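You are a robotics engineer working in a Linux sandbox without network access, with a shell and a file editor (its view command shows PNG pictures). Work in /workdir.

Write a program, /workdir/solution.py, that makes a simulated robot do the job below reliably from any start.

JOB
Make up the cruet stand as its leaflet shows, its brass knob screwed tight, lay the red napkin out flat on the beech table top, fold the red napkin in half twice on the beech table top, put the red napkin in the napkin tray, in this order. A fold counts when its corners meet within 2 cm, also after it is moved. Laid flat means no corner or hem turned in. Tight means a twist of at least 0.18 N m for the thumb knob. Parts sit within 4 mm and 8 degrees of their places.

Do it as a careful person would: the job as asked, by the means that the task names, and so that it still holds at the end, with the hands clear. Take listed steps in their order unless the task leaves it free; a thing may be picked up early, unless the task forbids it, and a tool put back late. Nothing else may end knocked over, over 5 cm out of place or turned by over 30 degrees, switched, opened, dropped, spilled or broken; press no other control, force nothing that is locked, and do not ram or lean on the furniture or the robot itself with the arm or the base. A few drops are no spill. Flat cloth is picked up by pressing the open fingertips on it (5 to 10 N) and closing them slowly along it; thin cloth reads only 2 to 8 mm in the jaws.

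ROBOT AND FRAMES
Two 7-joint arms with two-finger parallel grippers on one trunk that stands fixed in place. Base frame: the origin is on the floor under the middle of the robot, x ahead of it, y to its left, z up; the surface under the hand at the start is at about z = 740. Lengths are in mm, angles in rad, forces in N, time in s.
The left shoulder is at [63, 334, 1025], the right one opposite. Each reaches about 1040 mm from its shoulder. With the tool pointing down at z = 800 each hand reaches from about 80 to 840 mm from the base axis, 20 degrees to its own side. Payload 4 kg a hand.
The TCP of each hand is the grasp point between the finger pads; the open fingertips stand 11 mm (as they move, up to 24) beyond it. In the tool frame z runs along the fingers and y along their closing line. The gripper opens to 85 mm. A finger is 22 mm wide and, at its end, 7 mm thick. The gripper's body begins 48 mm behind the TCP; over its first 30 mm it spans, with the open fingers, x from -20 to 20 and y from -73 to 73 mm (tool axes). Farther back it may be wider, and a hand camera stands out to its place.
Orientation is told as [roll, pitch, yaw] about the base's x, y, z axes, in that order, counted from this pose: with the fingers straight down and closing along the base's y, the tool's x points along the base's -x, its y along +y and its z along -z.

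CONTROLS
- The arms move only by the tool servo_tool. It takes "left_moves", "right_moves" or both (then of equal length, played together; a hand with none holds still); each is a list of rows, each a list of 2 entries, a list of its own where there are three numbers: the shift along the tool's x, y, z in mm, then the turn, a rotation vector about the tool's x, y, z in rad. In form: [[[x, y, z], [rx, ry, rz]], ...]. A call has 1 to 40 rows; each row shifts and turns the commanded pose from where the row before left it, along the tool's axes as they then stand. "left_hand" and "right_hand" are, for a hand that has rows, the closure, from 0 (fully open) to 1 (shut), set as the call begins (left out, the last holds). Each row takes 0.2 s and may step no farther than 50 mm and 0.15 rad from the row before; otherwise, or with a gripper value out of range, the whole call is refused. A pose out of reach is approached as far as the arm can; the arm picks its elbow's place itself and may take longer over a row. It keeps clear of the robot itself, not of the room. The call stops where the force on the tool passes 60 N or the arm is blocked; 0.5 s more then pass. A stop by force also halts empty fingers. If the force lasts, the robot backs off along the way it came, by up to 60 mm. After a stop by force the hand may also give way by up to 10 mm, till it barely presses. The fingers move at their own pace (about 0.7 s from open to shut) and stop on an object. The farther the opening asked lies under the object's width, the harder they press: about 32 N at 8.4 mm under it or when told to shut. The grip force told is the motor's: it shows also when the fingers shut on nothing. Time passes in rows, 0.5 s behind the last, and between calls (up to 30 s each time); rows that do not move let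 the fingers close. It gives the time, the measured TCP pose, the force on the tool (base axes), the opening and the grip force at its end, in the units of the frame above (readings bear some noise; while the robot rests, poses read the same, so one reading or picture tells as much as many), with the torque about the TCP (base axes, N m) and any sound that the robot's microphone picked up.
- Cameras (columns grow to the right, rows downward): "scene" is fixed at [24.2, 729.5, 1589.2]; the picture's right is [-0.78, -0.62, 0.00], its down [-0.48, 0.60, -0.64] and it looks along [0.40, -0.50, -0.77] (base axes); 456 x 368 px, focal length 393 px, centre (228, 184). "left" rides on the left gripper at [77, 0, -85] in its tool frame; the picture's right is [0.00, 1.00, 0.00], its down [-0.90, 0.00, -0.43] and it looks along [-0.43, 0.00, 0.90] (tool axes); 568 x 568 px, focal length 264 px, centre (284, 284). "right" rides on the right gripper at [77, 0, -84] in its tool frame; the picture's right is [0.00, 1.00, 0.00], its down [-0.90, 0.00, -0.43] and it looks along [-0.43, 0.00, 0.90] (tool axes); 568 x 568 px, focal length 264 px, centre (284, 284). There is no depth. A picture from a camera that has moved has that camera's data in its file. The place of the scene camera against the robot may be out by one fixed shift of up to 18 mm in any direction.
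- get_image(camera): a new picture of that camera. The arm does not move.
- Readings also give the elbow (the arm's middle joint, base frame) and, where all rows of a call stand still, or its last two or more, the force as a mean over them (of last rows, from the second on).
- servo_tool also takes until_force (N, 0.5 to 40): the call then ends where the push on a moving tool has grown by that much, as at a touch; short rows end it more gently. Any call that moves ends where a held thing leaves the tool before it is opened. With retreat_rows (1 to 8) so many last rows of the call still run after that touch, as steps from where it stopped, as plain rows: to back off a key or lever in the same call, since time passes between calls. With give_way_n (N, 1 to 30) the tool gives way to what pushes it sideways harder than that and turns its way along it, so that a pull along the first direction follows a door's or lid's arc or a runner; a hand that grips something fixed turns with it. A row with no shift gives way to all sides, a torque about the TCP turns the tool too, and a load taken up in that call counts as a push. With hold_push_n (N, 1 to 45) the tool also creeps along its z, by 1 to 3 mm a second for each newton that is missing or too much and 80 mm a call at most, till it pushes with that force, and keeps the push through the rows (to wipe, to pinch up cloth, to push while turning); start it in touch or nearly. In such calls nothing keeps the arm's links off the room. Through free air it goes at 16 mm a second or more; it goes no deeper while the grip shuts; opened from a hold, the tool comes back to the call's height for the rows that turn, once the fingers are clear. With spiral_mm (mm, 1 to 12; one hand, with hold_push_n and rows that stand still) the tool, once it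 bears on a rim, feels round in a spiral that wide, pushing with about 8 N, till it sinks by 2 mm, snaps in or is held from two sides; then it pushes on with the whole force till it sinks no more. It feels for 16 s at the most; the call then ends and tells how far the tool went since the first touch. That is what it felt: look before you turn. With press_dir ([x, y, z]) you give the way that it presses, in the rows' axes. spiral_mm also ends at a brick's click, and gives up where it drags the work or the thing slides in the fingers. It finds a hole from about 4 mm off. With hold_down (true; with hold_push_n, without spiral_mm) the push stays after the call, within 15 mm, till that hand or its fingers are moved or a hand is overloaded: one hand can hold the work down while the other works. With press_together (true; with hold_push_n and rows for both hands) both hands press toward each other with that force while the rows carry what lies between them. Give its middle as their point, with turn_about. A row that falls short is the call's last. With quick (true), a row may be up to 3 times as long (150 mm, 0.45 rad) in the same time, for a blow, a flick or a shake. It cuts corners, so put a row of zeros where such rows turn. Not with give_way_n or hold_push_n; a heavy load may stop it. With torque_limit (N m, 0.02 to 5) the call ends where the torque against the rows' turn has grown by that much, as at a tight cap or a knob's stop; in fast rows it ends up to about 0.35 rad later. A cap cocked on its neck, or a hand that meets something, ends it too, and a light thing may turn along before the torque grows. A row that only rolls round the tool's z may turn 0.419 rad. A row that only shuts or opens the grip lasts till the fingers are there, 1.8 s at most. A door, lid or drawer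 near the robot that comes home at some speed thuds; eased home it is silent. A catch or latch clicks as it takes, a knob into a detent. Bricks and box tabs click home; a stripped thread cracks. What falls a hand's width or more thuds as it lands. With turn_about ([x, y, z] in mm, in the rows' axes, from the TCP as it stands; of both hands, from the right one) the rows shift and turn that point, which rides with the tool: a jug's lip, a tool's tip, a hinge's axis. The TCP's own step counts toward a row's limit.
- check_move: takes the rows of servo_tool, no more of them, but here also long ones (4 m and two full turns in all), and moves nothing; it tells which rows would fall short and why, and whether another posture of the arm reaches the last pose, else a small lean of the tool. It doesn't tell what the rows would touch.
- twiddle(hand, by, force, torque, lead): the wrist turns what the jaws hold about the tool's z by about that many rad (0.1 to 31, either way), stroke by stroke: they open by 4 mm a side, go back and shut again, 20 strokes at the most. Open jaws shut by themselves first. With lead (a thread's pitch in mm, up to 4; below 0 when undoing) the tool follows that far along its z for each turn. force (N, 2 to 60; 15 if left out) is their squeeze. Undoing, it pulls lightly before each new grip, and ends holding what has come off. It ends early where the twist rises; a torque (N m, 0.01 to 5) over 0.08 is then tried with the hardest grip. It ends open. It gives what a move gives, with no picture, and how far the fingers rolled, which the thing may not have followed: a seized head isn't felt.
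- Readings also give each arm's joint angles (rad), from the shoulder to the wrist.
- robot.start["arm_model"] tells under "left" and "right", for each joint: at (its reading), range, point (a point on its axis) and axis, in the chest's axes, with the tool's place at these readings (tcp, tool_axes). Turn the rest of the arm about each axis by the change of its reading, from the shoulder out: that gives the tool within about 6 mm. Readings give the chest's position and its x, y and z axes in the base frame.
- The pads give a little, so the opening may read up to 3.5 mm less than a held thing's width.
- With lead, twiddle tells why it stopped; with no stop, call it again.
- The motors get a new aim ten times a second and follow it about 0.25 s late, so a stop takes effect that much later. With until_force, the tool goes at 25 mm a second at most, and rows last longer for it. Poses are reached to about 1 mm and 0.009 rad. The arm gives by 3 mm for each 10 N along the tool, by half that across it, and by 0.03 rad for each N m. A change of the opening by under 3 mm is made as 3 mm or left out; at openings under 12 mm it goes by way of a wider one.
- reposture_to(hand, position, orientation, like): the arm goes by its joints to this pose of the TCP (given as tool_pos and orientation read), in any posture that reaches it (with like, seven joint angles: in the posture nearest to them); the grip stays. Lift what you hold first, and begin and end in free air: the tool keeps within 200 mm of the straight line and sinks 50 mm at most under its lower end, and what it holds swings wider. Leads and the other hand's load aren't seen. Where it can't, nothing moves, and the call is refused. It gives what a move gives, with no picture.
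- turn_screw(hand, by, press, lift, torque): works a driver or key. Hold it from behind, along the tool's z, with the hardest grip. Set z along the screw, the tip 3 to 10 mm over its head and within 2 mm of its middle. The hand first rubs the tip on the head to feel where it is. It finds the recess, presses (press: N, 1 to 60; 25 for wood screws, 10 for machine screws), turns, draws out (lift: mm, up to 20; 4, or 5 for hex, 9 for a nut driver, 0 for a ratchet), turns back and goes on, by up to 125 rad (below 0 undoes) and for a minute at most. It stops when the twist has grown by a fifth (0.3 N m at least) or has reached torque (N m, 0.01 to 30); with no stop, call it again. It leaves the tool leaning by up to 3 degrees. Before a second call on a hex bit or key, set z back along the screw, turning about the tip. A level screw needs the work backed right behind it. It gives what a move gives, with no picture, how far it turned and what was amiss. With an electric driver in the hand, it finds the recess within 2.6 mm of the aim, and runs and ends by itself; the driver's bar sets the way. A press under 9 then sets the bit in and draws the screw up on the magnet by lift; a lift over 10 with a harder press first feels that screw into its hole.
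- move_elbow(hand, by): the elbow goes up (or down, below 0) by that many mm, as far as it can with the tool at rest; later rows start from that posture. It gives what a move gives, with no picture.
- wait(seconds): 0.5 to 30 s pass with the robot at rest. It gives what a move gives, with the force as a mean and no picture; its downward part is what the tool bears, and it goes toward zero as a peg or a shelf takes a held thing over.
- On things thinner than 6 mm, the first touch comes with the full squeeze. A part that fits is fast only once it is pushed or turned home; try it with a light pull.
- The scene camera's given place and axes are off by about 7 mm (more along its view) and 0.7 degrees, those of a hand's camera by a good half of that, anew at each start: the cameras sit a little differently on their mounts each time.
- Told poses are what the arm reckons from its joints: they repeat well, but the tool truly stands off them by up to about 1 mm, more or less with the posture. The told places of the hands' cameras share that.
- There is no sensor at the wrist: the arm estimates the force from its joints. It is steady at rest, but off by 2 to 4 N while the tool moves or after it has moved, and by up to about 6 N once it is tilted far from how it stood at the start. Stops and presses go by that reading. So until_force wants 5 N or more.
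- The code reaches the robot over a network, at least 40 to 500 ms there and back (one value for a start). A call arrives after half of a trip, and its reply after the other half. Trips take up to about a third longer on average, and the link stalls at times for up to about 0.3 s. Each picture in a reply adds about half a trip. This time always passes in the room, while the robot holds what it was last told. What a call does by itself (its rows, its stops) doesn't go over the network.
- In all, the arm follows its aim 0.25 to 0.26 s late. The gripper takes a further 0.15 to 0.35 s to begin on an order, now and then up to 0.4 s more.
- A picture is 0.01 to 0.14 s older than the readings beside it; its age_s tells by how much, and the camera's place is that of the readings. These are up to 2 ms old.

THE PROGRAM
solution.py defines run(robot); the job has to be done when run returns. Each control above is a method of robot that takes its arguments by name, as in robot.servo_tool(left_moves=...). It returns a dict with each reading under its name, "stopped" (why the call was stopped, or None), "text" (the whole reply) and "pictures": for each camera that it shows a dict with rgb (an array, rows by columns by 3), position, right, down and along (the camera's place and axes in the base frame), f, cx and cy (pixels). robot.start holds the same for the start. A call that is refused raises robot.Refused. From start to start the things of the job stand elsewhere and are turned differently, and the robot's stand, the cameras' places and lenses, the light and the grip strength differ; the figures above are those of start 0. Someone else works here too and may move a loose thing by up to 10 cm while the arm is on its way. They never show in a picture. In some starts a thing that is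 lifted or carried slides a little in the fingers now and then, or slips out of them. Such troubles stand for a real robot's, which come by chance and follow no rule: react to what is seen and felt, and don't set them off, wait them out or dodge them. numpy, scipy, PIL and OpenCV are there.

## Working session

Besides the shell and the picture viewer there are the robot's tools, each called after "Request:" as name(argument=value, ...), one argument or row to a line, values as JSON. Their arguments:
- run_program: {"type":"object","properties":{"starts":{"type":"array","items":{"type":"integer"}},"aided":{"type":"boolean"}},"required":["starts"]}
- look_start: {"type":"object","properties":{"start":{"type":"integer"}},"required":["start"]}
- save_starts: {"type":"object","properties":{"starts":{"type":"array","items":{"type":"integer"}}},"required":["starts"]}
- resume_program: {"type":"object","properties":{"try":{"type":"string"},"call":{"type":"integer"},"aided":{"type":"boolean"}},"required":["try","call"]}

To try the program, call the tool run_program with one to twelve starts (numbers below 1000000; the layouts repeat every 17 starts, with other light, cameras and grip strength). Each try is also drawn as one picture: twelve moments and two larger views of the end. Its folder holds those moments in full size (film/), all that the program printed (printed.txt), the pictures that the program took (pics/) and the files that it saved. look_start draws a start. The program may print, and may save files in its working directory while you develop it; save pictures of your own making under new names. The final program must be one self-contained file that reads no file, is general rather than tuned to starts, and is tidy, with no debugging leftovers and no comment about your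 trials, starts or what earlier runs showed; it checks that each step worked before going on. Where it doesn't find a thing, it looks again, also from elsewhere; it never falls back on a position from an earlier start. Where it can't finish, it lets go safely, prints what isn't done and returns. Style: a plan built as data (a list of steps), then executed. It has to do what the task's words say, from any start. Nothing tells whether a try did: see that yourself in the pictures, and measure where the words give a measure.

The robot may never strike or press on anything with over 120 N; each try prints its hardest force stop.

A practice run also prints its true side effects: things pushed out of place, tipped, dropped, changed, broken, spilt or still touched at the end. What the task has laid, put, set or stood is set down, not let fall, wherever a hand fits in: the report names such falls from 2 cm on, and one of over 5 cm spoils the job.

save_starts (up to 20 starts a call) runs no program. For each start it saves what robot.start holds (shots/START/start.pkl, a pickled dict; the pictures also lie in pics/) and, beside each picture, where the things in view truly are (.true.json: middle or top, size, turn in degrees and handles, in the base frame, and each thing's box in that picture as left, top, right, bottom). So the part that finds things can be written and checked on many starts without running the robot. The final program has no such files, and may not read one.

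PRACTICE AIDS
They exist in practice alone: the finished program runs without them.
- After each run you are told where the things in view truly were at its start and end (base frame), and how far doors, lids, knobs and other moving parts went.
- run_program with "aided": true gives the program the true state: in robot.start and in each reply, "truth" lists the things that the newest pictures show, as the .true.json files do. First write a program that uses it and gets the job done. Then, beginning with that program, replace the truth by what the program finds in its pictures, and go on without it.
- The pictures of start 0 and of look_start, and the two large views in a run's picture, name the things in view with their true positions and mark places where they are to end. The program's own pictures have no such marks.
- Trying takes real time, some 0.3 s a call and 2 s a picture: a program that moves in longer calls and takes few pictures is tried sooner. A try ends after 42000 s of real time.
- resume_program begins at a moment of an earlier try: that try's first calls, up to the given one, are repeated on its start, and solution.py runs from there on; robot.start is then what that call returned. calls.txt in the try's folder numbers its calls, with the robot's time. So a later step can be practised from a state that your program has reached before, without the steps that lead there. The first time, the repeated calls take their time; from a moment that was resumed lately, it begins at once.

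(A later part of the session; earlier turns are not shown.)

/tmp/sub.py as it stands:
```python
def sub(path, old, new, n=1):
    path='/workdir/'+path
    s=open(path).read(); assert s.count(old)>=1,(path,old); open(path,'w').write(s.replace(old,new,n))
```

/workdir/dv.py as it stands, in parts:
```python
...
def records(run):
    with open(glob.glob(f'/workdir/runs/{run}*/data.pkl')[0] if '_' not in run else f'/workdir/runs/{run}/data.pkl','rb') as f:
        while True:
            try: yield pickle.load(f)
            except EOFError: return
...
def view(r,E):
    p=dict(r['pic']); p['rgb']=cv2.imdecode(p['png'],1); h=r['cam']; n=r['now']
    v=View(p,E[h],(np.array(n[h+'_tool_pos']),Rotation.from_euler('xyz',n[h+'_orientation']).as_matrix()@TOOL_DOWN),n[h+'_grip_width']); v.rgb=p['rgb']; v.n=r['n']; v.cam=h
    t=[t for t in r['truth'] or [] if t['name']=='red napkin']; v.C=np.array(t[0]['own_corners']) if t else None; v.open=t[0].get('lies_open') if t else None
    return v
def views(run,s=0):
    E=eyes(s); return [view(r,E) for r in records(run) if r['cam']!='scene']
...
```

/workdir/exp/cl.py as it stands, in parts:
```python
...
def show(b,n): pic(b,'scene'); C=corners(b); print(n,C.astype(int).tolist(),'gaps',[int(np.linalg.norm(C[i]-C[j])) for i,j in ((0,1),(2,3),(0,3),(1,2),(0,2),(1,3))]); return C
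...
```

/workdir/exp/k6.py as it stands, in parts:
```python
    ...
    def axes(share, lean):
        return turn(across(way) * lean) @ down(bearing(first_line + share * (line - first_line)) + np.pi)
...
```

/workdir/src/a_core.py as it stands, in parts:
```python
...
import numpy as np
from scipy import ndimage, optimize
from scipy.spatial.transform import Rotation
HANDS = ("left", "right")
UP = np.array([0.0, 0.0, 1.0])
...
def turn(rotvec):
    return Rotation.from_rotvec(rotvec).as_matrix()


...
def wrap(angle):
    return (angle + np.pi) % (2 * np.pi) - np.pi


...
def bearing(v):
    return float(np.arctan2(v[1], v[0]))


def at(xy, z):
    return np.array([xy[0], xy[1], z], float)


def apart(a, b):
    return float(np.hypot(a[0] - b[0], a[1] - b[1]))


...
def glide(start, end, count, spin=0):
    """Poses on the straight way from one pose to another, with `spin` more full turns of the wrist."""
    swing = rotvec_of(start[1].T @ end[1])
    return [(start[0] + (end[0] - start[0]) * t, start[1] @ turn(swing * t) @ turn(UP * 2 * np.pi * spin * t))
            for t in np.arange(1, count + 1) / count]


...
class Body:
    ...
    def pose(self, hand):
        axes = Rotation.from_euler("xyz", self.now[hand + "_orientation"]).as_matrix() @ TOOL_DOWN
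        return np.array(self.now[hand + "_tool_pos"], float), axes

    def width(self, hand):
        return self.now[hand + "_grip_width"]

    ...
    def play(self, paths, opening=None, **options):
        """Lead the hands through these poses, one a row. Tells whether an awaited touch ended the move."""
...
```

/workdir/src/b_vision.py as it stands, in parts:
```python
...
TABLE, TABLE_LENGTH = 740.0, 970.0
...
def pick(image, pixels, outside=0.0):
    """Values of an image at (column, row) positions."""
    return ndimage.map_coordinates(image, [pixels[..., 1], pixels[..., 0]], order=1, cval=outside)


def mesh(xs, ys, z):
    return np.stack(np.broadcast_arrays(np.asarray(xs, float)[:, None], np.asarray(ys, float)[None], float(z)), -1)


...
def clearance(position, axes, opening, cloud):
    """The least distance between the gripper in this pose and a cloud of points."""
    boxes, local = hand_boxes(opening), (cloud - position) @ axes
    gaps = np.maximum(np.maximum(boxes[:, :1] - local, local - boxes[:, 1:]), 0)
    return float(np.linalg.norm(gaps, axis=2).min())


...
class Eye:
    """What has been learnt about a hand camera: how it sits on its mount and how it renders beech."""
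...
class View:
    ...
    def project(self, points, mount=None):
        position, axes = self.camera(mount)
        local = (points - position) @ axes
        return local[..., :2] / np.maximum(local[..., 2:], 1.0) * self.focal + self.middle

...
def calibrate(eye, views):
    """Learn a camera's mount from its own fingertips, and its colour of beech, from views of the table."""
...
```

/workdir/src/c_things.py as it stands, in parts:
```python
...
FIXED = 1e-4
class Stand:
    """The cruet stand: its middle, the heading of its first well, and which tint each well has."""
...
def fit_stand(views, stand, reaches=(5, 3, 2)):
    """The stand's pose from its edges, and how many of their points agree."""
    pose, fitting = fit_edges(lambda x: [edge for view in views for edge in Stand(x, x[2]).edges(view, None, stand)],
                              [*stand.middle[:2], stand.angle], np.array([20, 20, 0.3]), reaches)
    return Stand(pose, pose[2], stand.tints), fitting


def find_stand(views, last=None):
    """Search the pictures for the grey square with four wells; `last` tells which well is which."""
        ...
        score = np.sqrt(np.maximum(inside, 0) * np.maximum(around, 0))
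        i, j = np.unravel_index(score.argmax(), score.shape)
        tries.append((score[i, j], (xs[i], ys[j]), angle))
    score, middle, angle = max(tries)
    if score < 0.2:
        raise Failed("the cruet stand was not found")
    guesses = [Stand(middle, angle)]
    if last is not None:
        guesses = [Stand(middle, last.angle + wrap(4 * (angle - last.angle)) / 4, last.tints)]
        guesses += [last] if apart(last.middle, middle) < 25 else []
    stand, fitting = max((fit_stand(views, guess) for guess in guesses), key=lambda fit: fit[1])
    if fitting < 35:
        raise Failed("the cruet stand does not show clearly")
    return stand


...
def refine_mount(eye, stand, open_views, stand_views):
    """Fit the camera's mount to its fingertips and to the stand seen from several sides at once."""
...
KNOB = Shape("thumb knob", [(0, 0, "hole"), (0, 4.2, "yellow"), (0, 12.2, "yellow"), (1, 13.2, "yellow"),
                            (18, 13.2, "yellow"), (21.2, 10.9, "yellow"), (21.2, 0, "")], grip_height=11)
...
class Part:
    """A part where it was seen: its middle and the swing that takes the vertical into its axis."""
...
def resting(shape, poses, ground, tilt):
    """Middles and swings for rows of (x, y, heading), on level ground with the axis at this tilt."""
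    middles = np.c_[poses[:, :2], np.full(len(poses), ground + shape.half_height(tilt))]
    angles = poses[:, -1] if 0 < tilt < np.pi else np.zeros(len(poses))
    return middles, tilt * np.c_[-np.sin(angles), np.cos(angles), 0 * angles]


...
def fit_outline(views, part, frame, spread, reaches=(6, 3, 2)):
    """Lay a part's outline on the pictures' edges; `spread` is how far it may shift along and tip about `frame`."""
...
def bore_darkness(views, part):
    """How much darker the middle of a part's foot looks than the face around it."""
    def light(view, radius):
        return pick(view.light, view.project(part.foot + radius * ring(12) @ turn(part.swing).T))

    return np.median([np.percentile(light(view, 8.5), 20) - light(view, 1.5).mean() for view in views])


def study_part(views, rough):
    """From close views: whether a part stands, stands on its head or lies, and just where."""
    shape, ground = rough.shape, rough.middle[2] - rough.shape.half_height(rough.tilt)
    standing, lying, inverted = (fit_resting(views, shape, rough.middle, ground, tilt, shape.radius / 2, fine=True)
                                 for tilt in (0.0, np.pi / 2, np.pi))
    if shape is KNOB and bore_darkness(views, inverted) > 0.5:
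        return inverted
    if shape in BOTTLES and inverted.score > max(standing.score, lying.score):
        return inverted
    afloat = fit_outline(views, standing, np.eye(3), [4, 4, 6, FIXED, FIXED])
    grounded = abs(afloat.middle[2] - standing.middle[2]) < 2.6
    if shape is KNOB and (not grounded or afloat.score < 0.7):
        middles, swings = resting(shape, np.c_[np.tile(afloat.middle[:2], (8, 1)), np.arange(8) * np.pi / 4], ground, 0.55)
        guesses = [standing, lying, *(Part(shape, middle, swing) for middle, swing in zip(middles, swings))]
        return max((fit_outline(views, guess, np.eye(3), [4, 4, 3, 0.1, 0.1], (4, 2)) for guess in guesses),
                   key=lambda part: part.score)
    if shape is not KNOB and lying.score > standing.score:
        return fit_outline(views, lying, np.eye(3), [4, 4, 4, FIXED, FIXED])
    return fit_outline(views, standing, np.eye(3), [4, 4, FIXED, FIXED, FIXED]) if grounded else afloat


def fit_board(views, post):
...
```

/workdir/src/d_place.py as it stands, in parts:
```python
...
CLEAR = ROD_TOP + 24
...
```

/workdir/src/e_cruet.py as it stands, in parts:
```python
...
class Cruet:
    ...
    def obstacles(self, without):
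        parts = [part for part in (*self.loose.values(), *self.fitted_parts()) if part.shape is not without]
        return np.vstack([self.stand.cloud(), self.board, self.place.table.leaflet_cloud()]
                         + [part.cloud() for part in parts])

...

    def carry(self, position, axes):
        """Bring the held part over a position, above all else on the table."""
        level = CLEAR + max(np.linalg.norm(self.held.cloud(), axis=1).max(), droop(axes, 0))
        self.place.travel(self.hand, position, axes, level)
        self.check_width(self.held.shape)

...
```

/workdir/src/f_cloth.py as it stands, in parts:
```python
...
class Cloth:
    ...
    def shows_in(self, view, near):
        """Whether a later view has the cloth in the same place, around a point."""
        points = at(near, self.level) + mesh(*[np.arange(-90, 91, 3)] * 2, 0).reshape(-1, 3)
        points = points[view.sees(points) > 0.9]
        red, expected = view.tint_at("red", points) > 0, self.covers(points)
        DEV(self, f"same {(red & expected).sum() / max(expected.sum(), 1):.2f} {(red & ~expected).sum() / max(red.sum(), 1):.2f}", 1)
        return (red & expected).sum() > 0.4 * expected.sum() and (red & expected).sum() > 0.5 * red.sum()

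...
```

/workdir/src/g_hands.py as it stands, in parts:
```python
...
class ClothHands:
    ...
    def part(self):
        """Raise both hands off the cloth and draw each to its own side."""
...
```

```bash
cd /workdir; sed -n '120,205p' runs/124_start44/log.txt | sed 's/\[\[6.*//' | cut -c1-135 | grep -v 'pic' | tail -52; python3 - <<'E'
exec(open('/workdir/dv.py').read())
V={v.n:v for v in views('124_start50',16)}
print([n for n in V if 140<n<150])
n=max(k for k in V if k<=147); cv2.imwrite('/workdir/v/b.png',V[n].rgb[:,:,::-1]); print(n)
V={v.n:v for v in views('124_start44',10)}
print(list(V)[20:60])
E
```

```text
#139 266.6 servo L6 [394.2, -75.5, 917.7] [0.0, -0.0, -0.03] q[1.4, 0.5, 1.2, 1.9] F[0, 1, 0] w21.6 g40.8  [3s] 
#140 271.5 servo L6 [393.1, -74.6, 813.5] [-0.0, 0.0, -0.03] q[1.5, 0.6, 1.0, 1.8] F[0, 0, 0] w21.6 g40.8  [7s] 
#141 274.6 servo L2 [394.0, -74.9, 765.5] [-0.0, 0.0, -0.03] q[1.6, 0.6, 0.9, 1.8] F[0, 1, 1] w21.6 g40.8 stopped in row 2 (left hand):
#142 275.9 servo L1 [394.0, -74.9, 765.5] [-0.0, 0.0, -0.03] q[1.6, 0.6, 0.9, 1.8] F[0, 1, 1] w39.9 g0.2  [1s] 
#143 278.5 servo L6 [393.6, -75.8, 913.3] [-0.0, 0.0, -0.03] q[1.4, 0.5, 1.2, 1.9] F[1, 1, 0] w39.9 g0.1  [2s] 
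#144 281.1 servo L2 [403.4, -150.5, 904.0] [0.0, -0.0, -0.0] q[1.1, 0.5, 1.3, 1.9] F[1, 2, 1] w85.2 g0.0  [1s] 
#146 283.1 servo L4 [403.5, 0.0, 904.8] [0.0, -0.0, -0.0] q[1.6, 0.5, 1.1, 2.0] F[0, 0, 1] w85.2 g0.1  [1s] 
#148 284.5 servo L2 [393.8, -75.4, 902.9] [0.0, 0.0, 0.0] q[1.4, 0.5, 1.2, 1.9] F[0, 1, 0] w85.2 g0.1  [1s] 
#150 286.4 servo L1 [393.7, -75.0, 914.5] [0.0, -0.0, 0.0] q[1.4, 0.5, 1.2, 1.9] F[0, 0, 1] w85.2 g0.0  [1s] 
#151 289.5 servo L12 [394.1, -76.4, 914.0] [0.0, -0.0, 1.63] q[1.4, 0.2, 1.1, 0.5] F[0, 1, 0] w44.4 g0.0  [2s] 
#152 296.2 servo L8 [393.3, -76.2, 766.2] [0.0, -0.0, 1.63] q[1.5, 0.3, 0.8, 0.4] F[0, 1, 0] w44.4 g0.1  [4s] 
#153 297.1 servo L1 [394.2, -75.4, 765.3] [0.0, -0.0, 1.63] q[1.5, 0.3, 0.8, 0.4] F[1, 1, 1] w44.4 g0.0  [1s] 
#154 298.0 servo L1 [394.2, -76.2, 766.6] [-0.0, 0.0, 1.63] q[1.6, 0.3, 0.8, 0.4] F[1, 1, 1] w44.4 g0.0  [1s] 
#155 298.9 servo L1 [393.6, -75.6, 765.1] [-0.0, 0.0, 1.63] q[1.6, 0.3, 0.8, 0.4] F[0, 1, 1] w44.4 g0.1  [1s] 
#156 299.8 servo L1 [394.2, -76.2, 766.2] [0.0, -0.0, 1.63] q[1.5, 0.3, 0.8, 0.4] F[0, 1, 1] w44.4 g0.1  [1s] 
#158 301.1 servo L1 [394.3, -76.1, 766.1] [0.0, -0.0, 1.63] q[1.5, 0.3, 0.8, 0.4] F[0, 1, 1] w44.4 g0.1  [1s] 
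#159 303.1 servo L1 [394.2, -76.1, 766.2] [0.0, -0.0, 1.64] q[1.5, 0.3, 0.8, 0.4] F[0, 1, 2] w26.7 g40.7  [2s] 
#160 304.4 servo L3 [393.9, -75.7, 791.1] [0.0, -0.0, 1.64] q[1.5, 0.3, 0.8, 0.4] F[0, 0, 1] w26.7 g40.8  [2s] 
#161 305.8 servo L3 [394.3, -76.2, 918.9] [0.0, -0.0, 1.64] q[1.4, 0.2, 1.1, 0.5] F[0, 1, 0] w26.7 g40.3  [2s] 
#162 308.3 servo L8 [495.1, 223.9, 919.0] [0.0, -0.0, 0.96] q[1.7, 0.3, 1.0, 1.7] F[0, 2, 1] w26.7 g40.6  [3s] 
#163 313.3 servo L6 [494.6, 223.8, 812.8] [0.0, -0.0, 0.96] q[1.8, 0.4, 0.7, 1.6] F[0, 0, 0] w26.7 g40.6  [5s] 
#164 316.2 servo L2 [494.0, 223.3, 768.3] [0.0, -0.0, 0.96] q[1.8, 0.4, 0.6, 1.6] F[0, 1, 1] w26.7 g40.6 stopped in row 2 (left hand): 
#165 317.6 servo L1 [494.1, 223.2, 768.3] [0.0, -0.0, 0.96] q[1.8, 0.4, 0.6, 1.6] F[1, 1, 0] w39.9 g0.1  [1s] 
#166 319.6 servo L6 [494.7, 224.4, 914.4] [0.0, -0.0, 0.96] q[1.7, 0.3, 1.0, 1.7] F[-1, 1, 1] w39.9 g0.0  [1s] 
#167 321.7 servo L7 [505.7, 149.9, 903.9] [-0.0, 0.0, 0.0] q[1.6, 0.5, 1.1, 2.4] F[0, 1, 1] w85.2 g0.0  [1s] 
#169 323.6 servo L4 [504.5, 300.2, 903.3] [-0.01, 0.0, 0.0] q[1.7, 0.5, 1.0, 2.6] F[1, 0, 1] w85.2 g0.0  [1s] 
#171 324.9 servo L2 [494.8, 224.7, 904.1] [0.0, 0.0, 0.0] q[1.7, 0.5, 1.0, 2.5] F[0, 2, 1] w85.2 g0.1  [1s] 
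#173 326.8 servo L1 [494.7, 225.4, 914.2] [-0.0, 0.0, 0.0] q[1.7, 0.5, 1.1, 2.5] F[1, 0, 1] w85.2 g0.1  [1s] 
#174 328.9 servo L7 [495.2, 223.6, 914.2] [0.0, 0.0, 0.98] q[1.7, 0.3, 1.0, 1.7] F[0, 0, 0] w44.4 g0.1  [1s] 
#175 335.6 servo L8 [495.1, 222.7, 766.1] [0.0, 0.0, 0.98] q[1.8, 0.4, 0.6, 1.5] F[0, 2, 1] w44.4 g0.0  [4s] 
#177 337.9 servo L1 [495.4, 222.8, 766.1] [0.0, 0.0, 0.98] q[1.8, 0.4, 0.6, 1.5] F[0, 2, 1] w26.7 g40.7  [2s] 
#178 339.4 servo L3 [495.4, 223.4, 791.2] [0.0, 0.0, 0.98] q[1.8, 0.4, 0.7, 1.6] F[0, 0, 0] w26.7 g40.8  [2s] 
#179 341.0 servo L3 [495.0, 224.0, 919.6] [0.0, 0.0, 0.98] q[1.7, 0.3, 1.0, 1.7] F[1, 2, 0] w26.7 g41.3  [2s] 
#180 347.1 servo L27 [455.8, 166.1, 919.8] [0.0, -0.0, -1.6] q[1.8, -0.2, 1.0, -1.7] F[1, 0, 0] w26.7 g41.1  [7s] 
#181 352.0 servo L6 [454.5, 165.7, 813.2] [0.0, -0.0, -1.6] q[1.9, -0.3, 0.7, -1.7] F[1, 1, 0] w26.7 g41.0  [5s] 
#182 355.1 servo L2 [455.3, 165.0, 766.3] [0.0, -0.0, -1.6] q[1.9, -0.3, 0.6, -1.6] F[-1, 2, 2] w26.7 g41.3 stopped in row 2 (left hand
#183 356.4 servo L1 [455.3, 165.0, 766.3] [0.0, -0.0, -1.6] q[1.9, -0.3, 0.6, -1.6] F[-1, 2, 2] w39.9 g0.1  [1s] 
#184 358.4 servo L6 [455.4, 165.5, 914.3] [0.0, -0.0, -1.6] q[1.8, -0.2, 1.0, -1.7] F[1, 1, 1] w39.9 g0.0  [1s] 
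#185 365.9 servo L34 [465.4, 90.4, 903.3] [0.0, 0.0, 0.0] q[1.6, 0.5, 1.1, 2.2] F[0, 1, 1] w84.9 g0.1  [5s] 
#187 367.8 servo L4 [465.3, 239.6, 903.7] [-0.0, 0.0, -0.0] q[1.8, 0.5, 1.0, 2.4] F[0, 1, 1] w84.9 g0.0  [1s] 
#189 369.2 servo L2 [454.8, 165.2, 903.4] [0.0, 0.0, -0.0] q[1.8, 0.5, 1.0, 2.3] F[1, 2, 0] w84.9 g0.2  [1s] 
#191 371.1 servo L1 [455.2, 165.2, 910.8] [0.0, 0.0, -0.0] q[1.8, 0.5, 1.0, 2.3] F[1, 1, 2] w84.9 g0.0  [1s] 
#192 374.4 servo L13 [456.9, 176.1, 910.9] [0.01, 1.08, 1.55] q[1.9, -0.4, 0.8, 2.1] F[-2, 3, 1] w44.7 g0.2  [2s] 
#193 381.1 servo L8 [455.8, 176.5, 766.0] [0.0, 1.08, 1.55] q[1.9, -0.3, 0.6, 2.3] F[-1, 3, 1] w44.7 g0.0  [4s] 
#195 383.3 servo L1 [455.7, 176.6, 766.0] [0.0, 1.08, 1.55] q[1.9, -0.3, 0.6, 2.3] F[-1, 3, 1] w26.7 g40.7  [2s] 
#196 384.6 servo L3 [455.7, 176.6, 791.4] [0.0, 1.08, 1.55] q[1.9, -0.4, 0.6, 2.2] F[-3, 3, -1] w26.7 g41.3  [2s] 
#197 385.9 servo L3 [456.3, 176.3, 826.4] [0.0, 1.08, 1.55] q[1.9, -0.4, 0.6, 2.2] F[-2, 3, 0] w26.7 g40.8  [2s] 
#198 389.8 servo L16 [456.8, 176.1, 826.8] [0.0, -0.49, 1.54] q[1.7, 0.3, 1.0, 0.8] F[0, 1, 0] w26.7 g40.5  [5s] 
#199 391.6 servo L2 [455.6, 155.1, 807.8] [0.0, -0.49, 1.54] q[1.6, 0.3, 1.0, 0.7] F[1, 1, 1] w26.7 g40.6  [2s] 
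#200 394.3 servo L2 [456.0, 155.7, 766.2] [0.0, -0.49, 1.54] q[1.7, 0.3, 0.9, 0.7] F[2, 1, 2] w26.7 g41.0 stopped in row 2 (left hand):
#201 395.7 servo L1 [456.0, 155.8, 766.2] [0.0, -0.49, 1.54] q[1.7, 0.3, 0.9, 0.7] F[2, 1, 1] w40.5 g0.0  [1s] 
#202 397.8 servo L7 [455.6, 154.8, 916.8] [0.0, -0.49, 1.54] q[1.5, 0.3, 1.3, 0.8] F[0, 2, 2] w40.5 g0.0  [1s] 
[147]
147
[76, 78, 86, 98, 100, 102, 109, 119, 121, 123, 131, 145, 147, 149, 157, 168, 170, 172, 176, 186, 188, 190, 194, 209, 211, 213, 217, 220, 222, 225, 228, 230, 232, 237, 247, 249, 251, 255, 262, 264]
```

View /workdir/v/b.png

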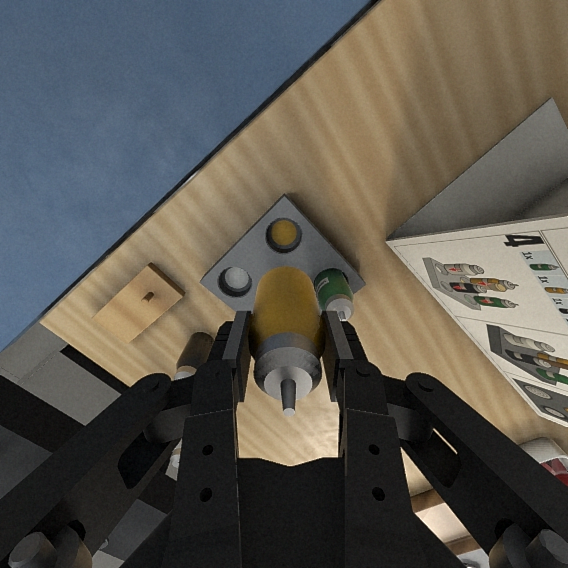

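```bash
cd /workdir; cat > /tmp/k.py <<'E'
exec(open('/workdir/dv.py').read())
def log(*a): print(*a)
V={v.n:v for v in views('124_start50',16)}
st=Stand([702,249],np.radians(-84+45),('a','b','c','d'))
s,f=fit_stand([V[147]],st); print('stand',s.middle,np.degrees(s.angle)-45,f)
V={v.n:v for v in views('124_start44',10)}
ims=[]
for ns,c,yaw in (((119,121,123),(449,164),-2),((145,147,149),(392,-75),-2),((168,170,172),(494,223),-35),((186,188,190),(456,165),178)):
    vs=[V[n] for n in ns]; r=Part(KNOB,[*c,750.6]); p=study_part(vs,r)
    print(ns,yaw,'study',p.middle.round(),round(p.tilt,2),round(np.degrees(bearing(p.axis))),round(p.score,2))
    mids,sw=resting(KNOB,np.c_[np.tile(c,(8,1)),np.arange(8)*np.pi/4],TABLE,np.pi/2)
    for m,s in zip(mids,sw):
        q=fit_outline(vs,Part(KNOB,m,s),np.eye(3),[4,4,3,.1,.1],(4,2)); print('   ',round(np.degrees(bearing(q.axis))),round(q.tilt,2),round(q.score,2),round(q.shows_in(vs),2),round(bore_darkness(vs,q),2),end=';')
    print()
    for v in vs:
        u=v.project(np.array([*c,754.])).astype(int); ims.append(cv2.resize(v.rgb[u[1]-30:u[1]+30,u[0]-30:u[0]+30],(200,200),interpolation=cv2.INTER_CUBIC))
cv2.imwrite('v/b.png',np.vstack([np.hstack(ims[:6]),np.hstack(ims[6:])])[:,:,::-1])
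E
python3 /tmp/k.py
```

```text
stand [700.21198801 247.44153058 766.        ] -84.25730480641785 40
(119, 121, 123) -2 study [456. 161. 761.] 0.75 3 0.5
    0 1.45 0.57 0.63 -0.09;    45 1.36 0.4 0.54 0.04;    90 1.5 0.44 0.47 0.02;    135 1.76 0.43 0.59 -0.15;    180 1.77 0.5 0.55 -0.26;    -135 1.7 0.44 0.63 -0.06;    -90 1.56 0.37 0.56 -0.13;    -45 1.43 0.36 0.56 -0.07;
(145, 147, 149) -2 study [398. -77. 761.] 1.65 82 0.58
    0 1.53 0.49 0.57 -0.15;    45 1.41 0.28 0.58 0.01;    90 1.54 0.45 0.51 -0.08;    135 1.77 0.39 0.65 -0.06;    180 1.53 0.32 0.13 -0.11;    -135 1.68 0.31 0.32 -0.04;    -90 1.39 0.4 0.18 -0.17;    -45 1.38 0.4 0.52 -0.06;
(168, 170, 172) -35 study [500. 223. 761.] 0.45 161 0.55
    0 1.3 0.4 0.54 0.04;    45 1.38 0.45 0.61 -0.05;    90 1.48 0.45 0.56 -0.27;    135 1.82 0.44 0.63 -0.65;    180 1.92 0.36 0.49 -0.12;    -135 1.72 0.53 0.43 -0.01;    -90 1.34 0.36 0.27 -0.07;    -45 1.35 0.46 0.47 -0.03;
(186, 188, 190) 178 study [462. 167. 760.] 0.71 -4 0.55
    0 1.36 0.64 0.69 -0.07;    45 1.37 0.46 0.59 0.03;    90 1.4 0.35 0.47 -0.08;    135 1.7 0.31 0.52 -0.26;    -180 1.71 0.45 0.5 -0.26;    -135 1.78 0.38 0.63 -0.19;    -90 1.39 0.52 0.49 -0.16;    -45 1.4 0.45 0.51 -0.04;
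```

View /workdir/v/b.png

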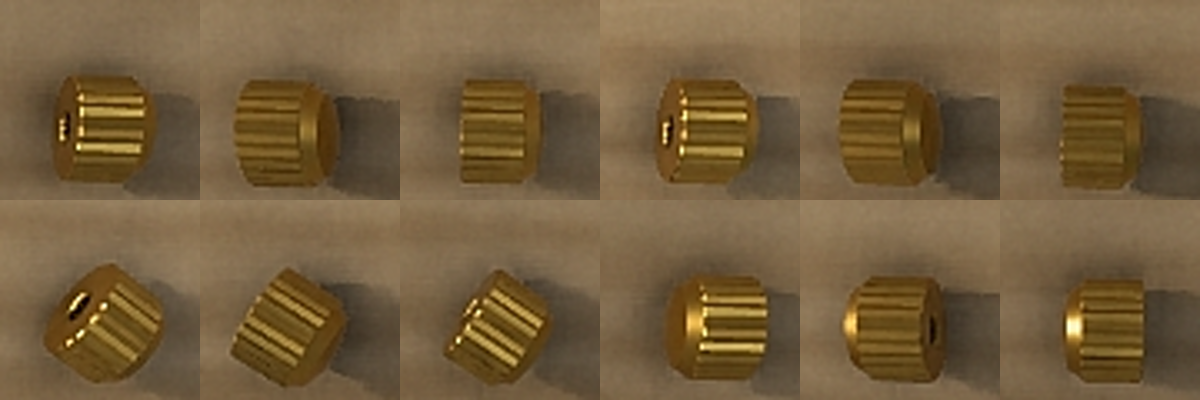

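```bash
cd /workdir; cat >> dv.py <<'E'
def selfcal(run,h='left'):
    E={k:Eye() for k in HANDS}; R=[r for r in records(run) if r['cam']==h]
    vs=[view(r,E) for r in R[:7]]; calibrate(E[h],vs[:4]); stand=find_stand(vs[:4]); stand=find_stand(vs[6:7])
    refine_mount(E[h],stand,vs[:4],[v for v in vs if fit_stand([v],stand)[1]>60])
    return {r['n']:view(r,E) for r in R}
E
cat > /tmp/k.py <<'E'
exec(open('/workdir/dv.py').read())
def log(*a): print(*a)
V=selfcal('124_start50')
st=Stand([702,249],np.radians(-84+45),('a','b','c','d'))
s,f=fit_stand([V[147]],st); print('stand',s.middle,np.degrees(s.angle)-45,f)
V=selfcal('124_start44')
def flutes(views,middle):
    patch=at(middle,middle[2]+11)+mesh(*[np.arange(-8,8.1,0.5)]*2,0); z=0; t=0
    for v in views:
        gx,gy=np.gradient(pick(v.light,v.project(patch))); z+=((gx+1j*gy)**2).sum(); t+=(gx**2+gy**2).sum()
    return np.degrees(np.angle(-z)/2),abs(z)/t
for ns,c,yaw in (((119,121,123),(449,164),-2),((145,147,149),(392,-75),-2),((168,170,172),(494,223),-35),((186,188,190),(456,165),178),((320,322,324),(429,165),177),((343,345,347),(397,-75),178),((209,211,213),(456,168),None)):
    vs=[V[n] for n in ns]; r=Part(KNOB,[*c,750.6]); p=study_part(vs,r)
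    print(ns,yaw,'study',p.middle.round(),round(p.tilt,2),round(np.degrees(bearing(p.axis))),round(p.score,2),'flutes',np.round(flutes(vs,np.array([*c,753.])),2))
    mids,sw=resting(KNOB,np.c_[np.tile(c,(8,1)),np.arange(8)*np.pi/4],TABLE,np.pi/2)
    for m,s in zip(mids,sw):
        q=fit_outline(vs,Part(KNOB,m,s),np.eye(3),[4,4,3,.1,.1],(4,2)); print('   ',round(np.degrees(bearing(q.axis))),round(q.tilt,2),round(q.score,2),end=';')
    print()
E
python3 /tmp/k.py
```

```text
stand [701.57136354 248.61350634 766.        ] -83.53786290076606 76
(119, 121, 123) -2 study [450. 161. 754.] 0.47 171 0.56 flutes [88.54  0.85]
    -1 1.35 0.72;    45 1.49 0.37;    90 1.51 0.52;    135 1.61 0.33;    180 1.5 0.71;    -135 1.66 0.34;    -90 1.64 0.52;    -45 1.44 0.45;
(145, 147, 149) -2 study [394. -75. 753.] 1.54 94 0.53 flutes [87.19  0.73]
    -1 1.34 0.55;    45 1.53 0.32;    90 1.51 0.52;    135 1.56 0.35;    -180 1.52 0.63;    -135 1.67 0.29;    -90 1.64 0.52;    -45 1.4 0.5;
(168, 170, 172) -35 study [495. 223. 752.] 1.49 56 0.61 flutes [53.3   0.67]
    0 1.4 0.41;    45 1.38 0.48;    90 1.63 0.31;    135 1.61 0.54;    180 1.5 0.32;    -135 1.65 0.53;    -90 1.38 0.48;    -45 1.6 0.47;
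(186, 188, 190) 178 study [457. 168. 753.] 0.77 -2 0.67 flutes [88.39  0.64]
    0 1.73 0.38;    45 1.46 0.3;    90 1.63 0.52;    135 1.58 0.36;    180 1.51 0.74;    -135 1.54 0.4;    -90 1.62 0.63;    -45 1.56 0.35;
(320, 322, 324) 177 study [430. 162. 754.] 0.79 -1 0.56 flutes [87.51  0.83]
    0 1.7 0.44;    45 1.49 0.41;    90 1.51 0.54;    135 1.55 0.32;    180 1.5 0.75;    -135 1.57 0.45;    -90 1.64 0.55;    -45 1.37 0.46;
(343, 345, 347) 178 study [398. -76. 752.] 1.51 90 0.56 flutes [88.46  0.76]
    -1 1.32 0.69;    45 1.49 0.35;    90 1.52 0.56;    135 1.6 0.32;    180 1.53 0.64;    -135 1.64 0.33;    -90 1.64 0.53;    -45 1.42 0.46;
(209, 211, 213) None study [456. 167. 751.] 3.14 0 0.95 flutes [-28.98   0.58]
    0 1.38 0.5;    45 1.4 0.67;    90 1.44 0.48;    135 1.56 0.38;    180 1.72 0.36;    -135 1.65 0.49;    -90 1.56 0.37;    -45 1.61 0.28;
```

```bash
cd /workdir; python3 - <<'E'
exec(open('/tmp/sub.py').read())
c='/workdir/src/c_things.py'
sub(c,'''        guesses = [Stand(middle, last.angle + wrap(4 * (angle - last.angle)) / 4, last.tints)]
        guesses += [last] if apart(last.middle, middle) < 25 else []
''','''        guesses = [Stand(middle, last.angle + wrap(4 * (angle - last.angle)) / 4, last.tints), last]
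''')
sub(c,'''def study_part(views, rough):''','''def flutes(views, middle):
    """The heading of the grooves on the upper side of a lying knob, and how plainly they show."""
    patch = at(middle, TABLE + 2 * KNOB.radius - 2) + mesh(*[np.arange(-7, 7.1, 0.5)] * 2, 0)
    slopes = np.array([np.tensordot([1, 1j], np.gradient(pick(view.light, view.project(patch))), 1) for view in views])
    grain = np.mean(slopes ** 2)
    return np.angle(-grain) / 2, abs(grain) / np.mean(np.abs(slopes) ** 2), abs(grain)**.5


def study_part(views, rough):''')
E
cat > /tmp/k.py <<'E'
exec(open('/workdir/dv.py').read())
def log(*a): print(*a)
import re
for run in ('124_start44','124_start38','124_start43','124_start2','124_start46'):
    V=selfcal(run); ns=sorted(V); T={}
    for r in records(run):
        t=[t for t in r['truth'] or [] if t['name']=='thumb knob' and 'centre' in t]
        if t: T[r['n']]=t[0]
    for a,b,c in zip(ns,ns[1:],ns[2:]):
        if c in T and T[c]['centre'][2]<770 and c-a==4 and apart(V[c].pose[0] if hasattr(V[c],'pose') else V[c].told[0]+[77,0,0],T[c]['centre'])<15 and V[c].cam=='left':
            vs=[V[a],V[b],V[c]]; p=study_part(vs,Part(KNOB,[*T[c]['centre'][:2],750.6])); print(run,c,T[c]['tilt'],T[c]['yaw'],np.round(flutes(vs,p.middle),3),'study',round(p.tilt,2),round(p.score,2))
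E
python3 /tmp/k.py
```

```text
Traceback (most recent call last):
  File "<stdin>", line 3, in <module>
  File "<string>", line 3, in sub
FileNotFoundError: [Errno 2] No such file or directory: '/workdir//workdir/src/c_things.py'
Traceback (most recent call last):
  File "/tmp/k.py", line 11, in <module>
    vs=[V[a],V[b],V[c]]; p=study_part(vs,Part(KNOB,[*T[c]['centre'][:2],750.6])); print(run,c,T[c]['tilt'],T[c]['yaw'],np.round(flutes(vs,p.middle),3),'study',round(p.tilt,2),round(p.score,2))
                                                                                                                                ^^^^^^
NameError: name 'flutes' is not defined
```

```bash
cd /workdir; python3 - <<'E'
exec(open('/tmp/sub.py').read())
c='src/c_things.py'
sub(c,'''        guesses = [Stand(middle, last.angle + wrap(4 * (angle - last.angle)) / 4, last.tints)]
        guesses += [last] if apart(last.middle, middle) < 25 else []
''','''        guesses = [Stand(middle, last.angle + wrap(4 * (angle - last.angle)) / 4, last.tints), last]
''')
sub(c,'''def study_part(views, rough):''','''def flutes(views, middle):
    """The heading of the grooves on the upper side of a lying knob, and how plainly they show."""
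    patch = at(middle, TABLE + 2 * KNOB.radius - 2) + mesh(*[np.arange(-7, 7.1, 0.5)] * 2, 0)
    slopes = np.array([np.tensordot([1, 1j], np.gradient(pick(view.light, view.project(patch))), 1) for view in views])
    grain = np.mean(slopes ** 2)
    return np.angle(-grain) / 2, abs(grain) / np.mean(np.abs(slopes) ** 2), abs(grain)**.5


def study_part(views, rough):''')
E
python3 /tmp/k.py
```

```text
124_start44 102 180 -68.0 [-0.736  0.176  0.092] study 3.14 0.93
124_start44 123 90 -2.0 [1.534 0.845 0.147] study 0.47 0.56
124_start44 149 90 -2.0 [1.518 0.55  0.069] study 1.54 0.53
124_start44 172 90 -35.0 [0.94  0.747 0.142] study 1.49 0.61
124_start44 190 90 178.0 [1.538 0.858 0.149] study 0.77 0.67
124_start44 232 180 133.0 [-0.769  0.187  0.095] study 3.14 0.92
124_start44 251 180 134.0 [-0.829  0.14   0.079] study 3.14 0.9
124_start44 283 180 133.0 [-0.792  0.182  0.091] study 3.14 0.93
124_start44 306 180 135.0 [-0.813  0.115  0.078] study 3.14 0.91
124_start44 324 90 177.0 [1.528 0.894 0.162] study 0.79 0.56
124_start44 347 90 178.0 [1.531 0.64  0.095] study 1.51 0.56
124_start44 369 90 -35.0 [0.931 0.61  0.146] study 1.71 0.77
124_start44 388 90 178.0 [1.537 0.938 0.161] study 1.67 0.6
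124_start44 414 90 180.0 [1.55  0.711 0.113] study 0.43 0.54
124_start38 59 30 164.0 [-0.44   0.425  0.046] study 0.5 0.75
124_start38 78 0 174.0 [-1.471  0.262  0.013] study 0.0 0.97
124_start43 79 0 -43.0 [1.517 0.362 0.013] study 0.0 0.85
124_start46 54 0 137.0 [1.562 0.195 0.012] study 0.0 0.92
```

```bash
cd /workdir; python3 - <<'E'
exec(open('/tmp/sub.py').read())
c='src/c_things.py'
sub(c,'''    """The heading of the grooves on the upper side of a lying knob, and how plainly they show."""''','''    """The heading of the grooves on the upper side of a lying knob; None if none show there."""''')
sub(c,'''    return np.angle(-grain) / 2, abs(grain) / np.mean(np.abs(slopes) ** 2), abs(grain)**.5
''','''    return np.angle(-grain) / 2 if abs(grain) > max(0.5 * np.mean(np.abs(slopes) ** 2), 0.0035) else None
''')
sub(c,'''    if shape is KNOB and (not grounded or afloat.score < 0.7):
        middles, swings = resting(shape, np.c_[np.tile(afloat.middle[:2], (8, 1)), np.arange(8) * np.pi / 4], ground, 0.55)
        guesses = [standing, lying, *(Part(shape, middle, swing) for middle, swing in zip(middles, swings))]
        return max((fit_outline(views, guess, np.eye(3), [4, 4, 3, 0.1, 0.1], (4, 2)) for guess in guesses),
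                   key=lambda part: part.score)
''','''    if shape is KNOB and (not grounded or afloat.score < 0.7):
        grooves = flutes(views, lying.middle)
        if grooves is None:
            poses, tilt, give = [[*afloat.middle[:2], angle] for angle in np.arange(8) * np.pi / 4], 0.55, 0.1
        else:
            poses, tilt, give = [[*lying.middle[:2], grooves + angle] for angle in (0, np.pi)], np.pi / 2, FIXED
        guesses = [Part(shape, *pose) for pose in zip(*resting(shape, np.array(poses), ground, tilt))]
        return max((fit_outline(views, guess, np.eye(3), [4, 4, 3, give, give], (4, 2))
                    for guess in guesses + [standing, lying] * (grooves is None)), key=lambda part: part.score)
''')
e='src/e_cruet.py'
sub(e,'''    def carry(self, position, axes):
        """Bring the held part over a position, above all else on the table."""
''','''    def draw_in(self):
        """Bring a part that was taken near the table's edge farther in, as low as the things around it allow."""
        table, (position, axes) = self.place.table, self.body.aim[self.hand]
        inward = np.array([max(table.front + 120 - position[0], 0), min(table.left - 110 - position[1], 0), 0])
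        cloud, load = self.obstacles(self.held.shape), self.held.cloud()[::4] @ axes.T
        for rise, swing in itertools.product(range(0, 100, 20), (0, 0.5, -0.5)) if np.linalg.norm(inward) > 20 else ():
            way = np.linspace(0, 1, 9)[:, None] * (turn(UP * swing) @ inward) + position + rise * UP
            if all(clearance(point, axes, self.body.width(self.hand), cloud) > 6
                   and spatial.distance.cdist(load + point, cloud).min() > 10 for point in way):
                return self.body.play({self.hand: glide((position, axes), (way[0], axes), 3) + [(p, axes) for p in way[1:]]})

    def carry(self, position, axes):
        """Bring the held part over a position, above all else on the table."""
        if self.body.aim[self.hand][0][2] < CLEAR:
            self.draw_in()
''')
sub('src/a_core.py','from scipy import ndimage, optimize','from scipy import ndimage, optimize, spatial')
E
sed -i "s/,np.round(flutes(vs,p.middle),3),'study',round(p.tilt,2),/,'study',p.middle.round()-T[c]['centre'],round(np.degrees(bearing(p.axis))),round(p.tilt,2),/" /tmp/k.py; python3 /tmp/k.py; grep -n "def clearance" -A22 src/*.py
```

```text
124_start44 102 180 -68.0 study [2. 1. 0.] 0 3.14 0.93
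124_start44 123 90 -2.0 study [ 1. -1.  0.] -91 1.57 0.49
124_start44 149 90 -2.0 study [ 2. -1. -1.] -92 1.57 0.48
124_start44 172 90 -35.0 study [ 1. -1. -2.] -126 1.57 0.6
124_start44 190 90 178.0 study [0. 0. 2.] -91 1.57 0.64
124_start44 232 180 133.0 study [1. 0. 0.] 0 3.14 0.92
124_start44 251 180 134.0 study [1. 0. 0.] 0 3.14 0.9
124_start44 283 180 133.0 study [2. 0. 0.] 0 3.14 0.93
124_start44 306 180 135.0 study [2. 0. 0.] 0 3.14 0.91
124_start44 324 90 177.0 study [ 0. -1.  0.] -92 1.57 0.52
124_start44 347 90 178.0 study [ 1. -1. -2.] 88 1.57 0.54
124_start44 369 90 -35.0 study [1. 1. 2.] -127 1.57 0.53
124_start44 388 90 178.0 study [ 1. -2. -1.] 88 1.57 0.56
124_start44 414 90 180.0 study [ 1. -1.  0.] -90 1.57 0.5
124_start38 59 30 164.0 study [ 0. -1.  0.] 89 0.5 0.75
124_start38 78 0 174.0 study [0. 0. 0.] 1 0.0 0.97
124_start43 79 0 -43.0 study [-1.  0.  0.] 146 0.0 0.85
124_start46 54 0 137.0 study [0. 0. 0.] -169 0.0 0.92
src/b_vision.py:58:def clearance(position, axes, opening, cloud):
src/b_vision.py-59-    """The least distance between the gripper in this pose and a cloud of points."""
src/b_vision.py-60-    boxes, local = hand_boxes(opening), (cloud - position) @ axes
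src/b_vision.py-61-    gaps = np.maximum(np.maximum(boxes[:, :1] - local, local - boxes[:, 1:]), 0)
src/b_vision.py-62-    return float(np.linalg.norm(gaps, axis=2).min())
src/b_vision.py-63-
src/b_vision.py-64-
src/b_vision.py-65-def droop(axes, opening):
src/b_vision.py-66-    """How far the gripper's lowest corner hangs under the TCP."""
src/b_vision.py-67-    return float(-(hand_boxes(opening) * axes[2]).min(1).sum(1).min())
src/b_vision.py-68-
src/b_vision.py-69-
src/b_vision.py-70-class Eye:
src/b_vision.py-71-    """What has been learnt about a hand camera: how it sits on its mount and how it renders beech."""
src/b_vision.py-72-
src/b_vision.py-73-    def __init__(self):
src/b_vision.py-74-        self.mount = np.zeros(6)
src/b_vision.py-75-        self.beech = None
src/b_vision.py-76-
src/b_vision.py-77-
src/b_vision.py-78-class View:
src/b_vision.py-79-    """One picture from a hand camera."""
src/b_vision.py-80-
```

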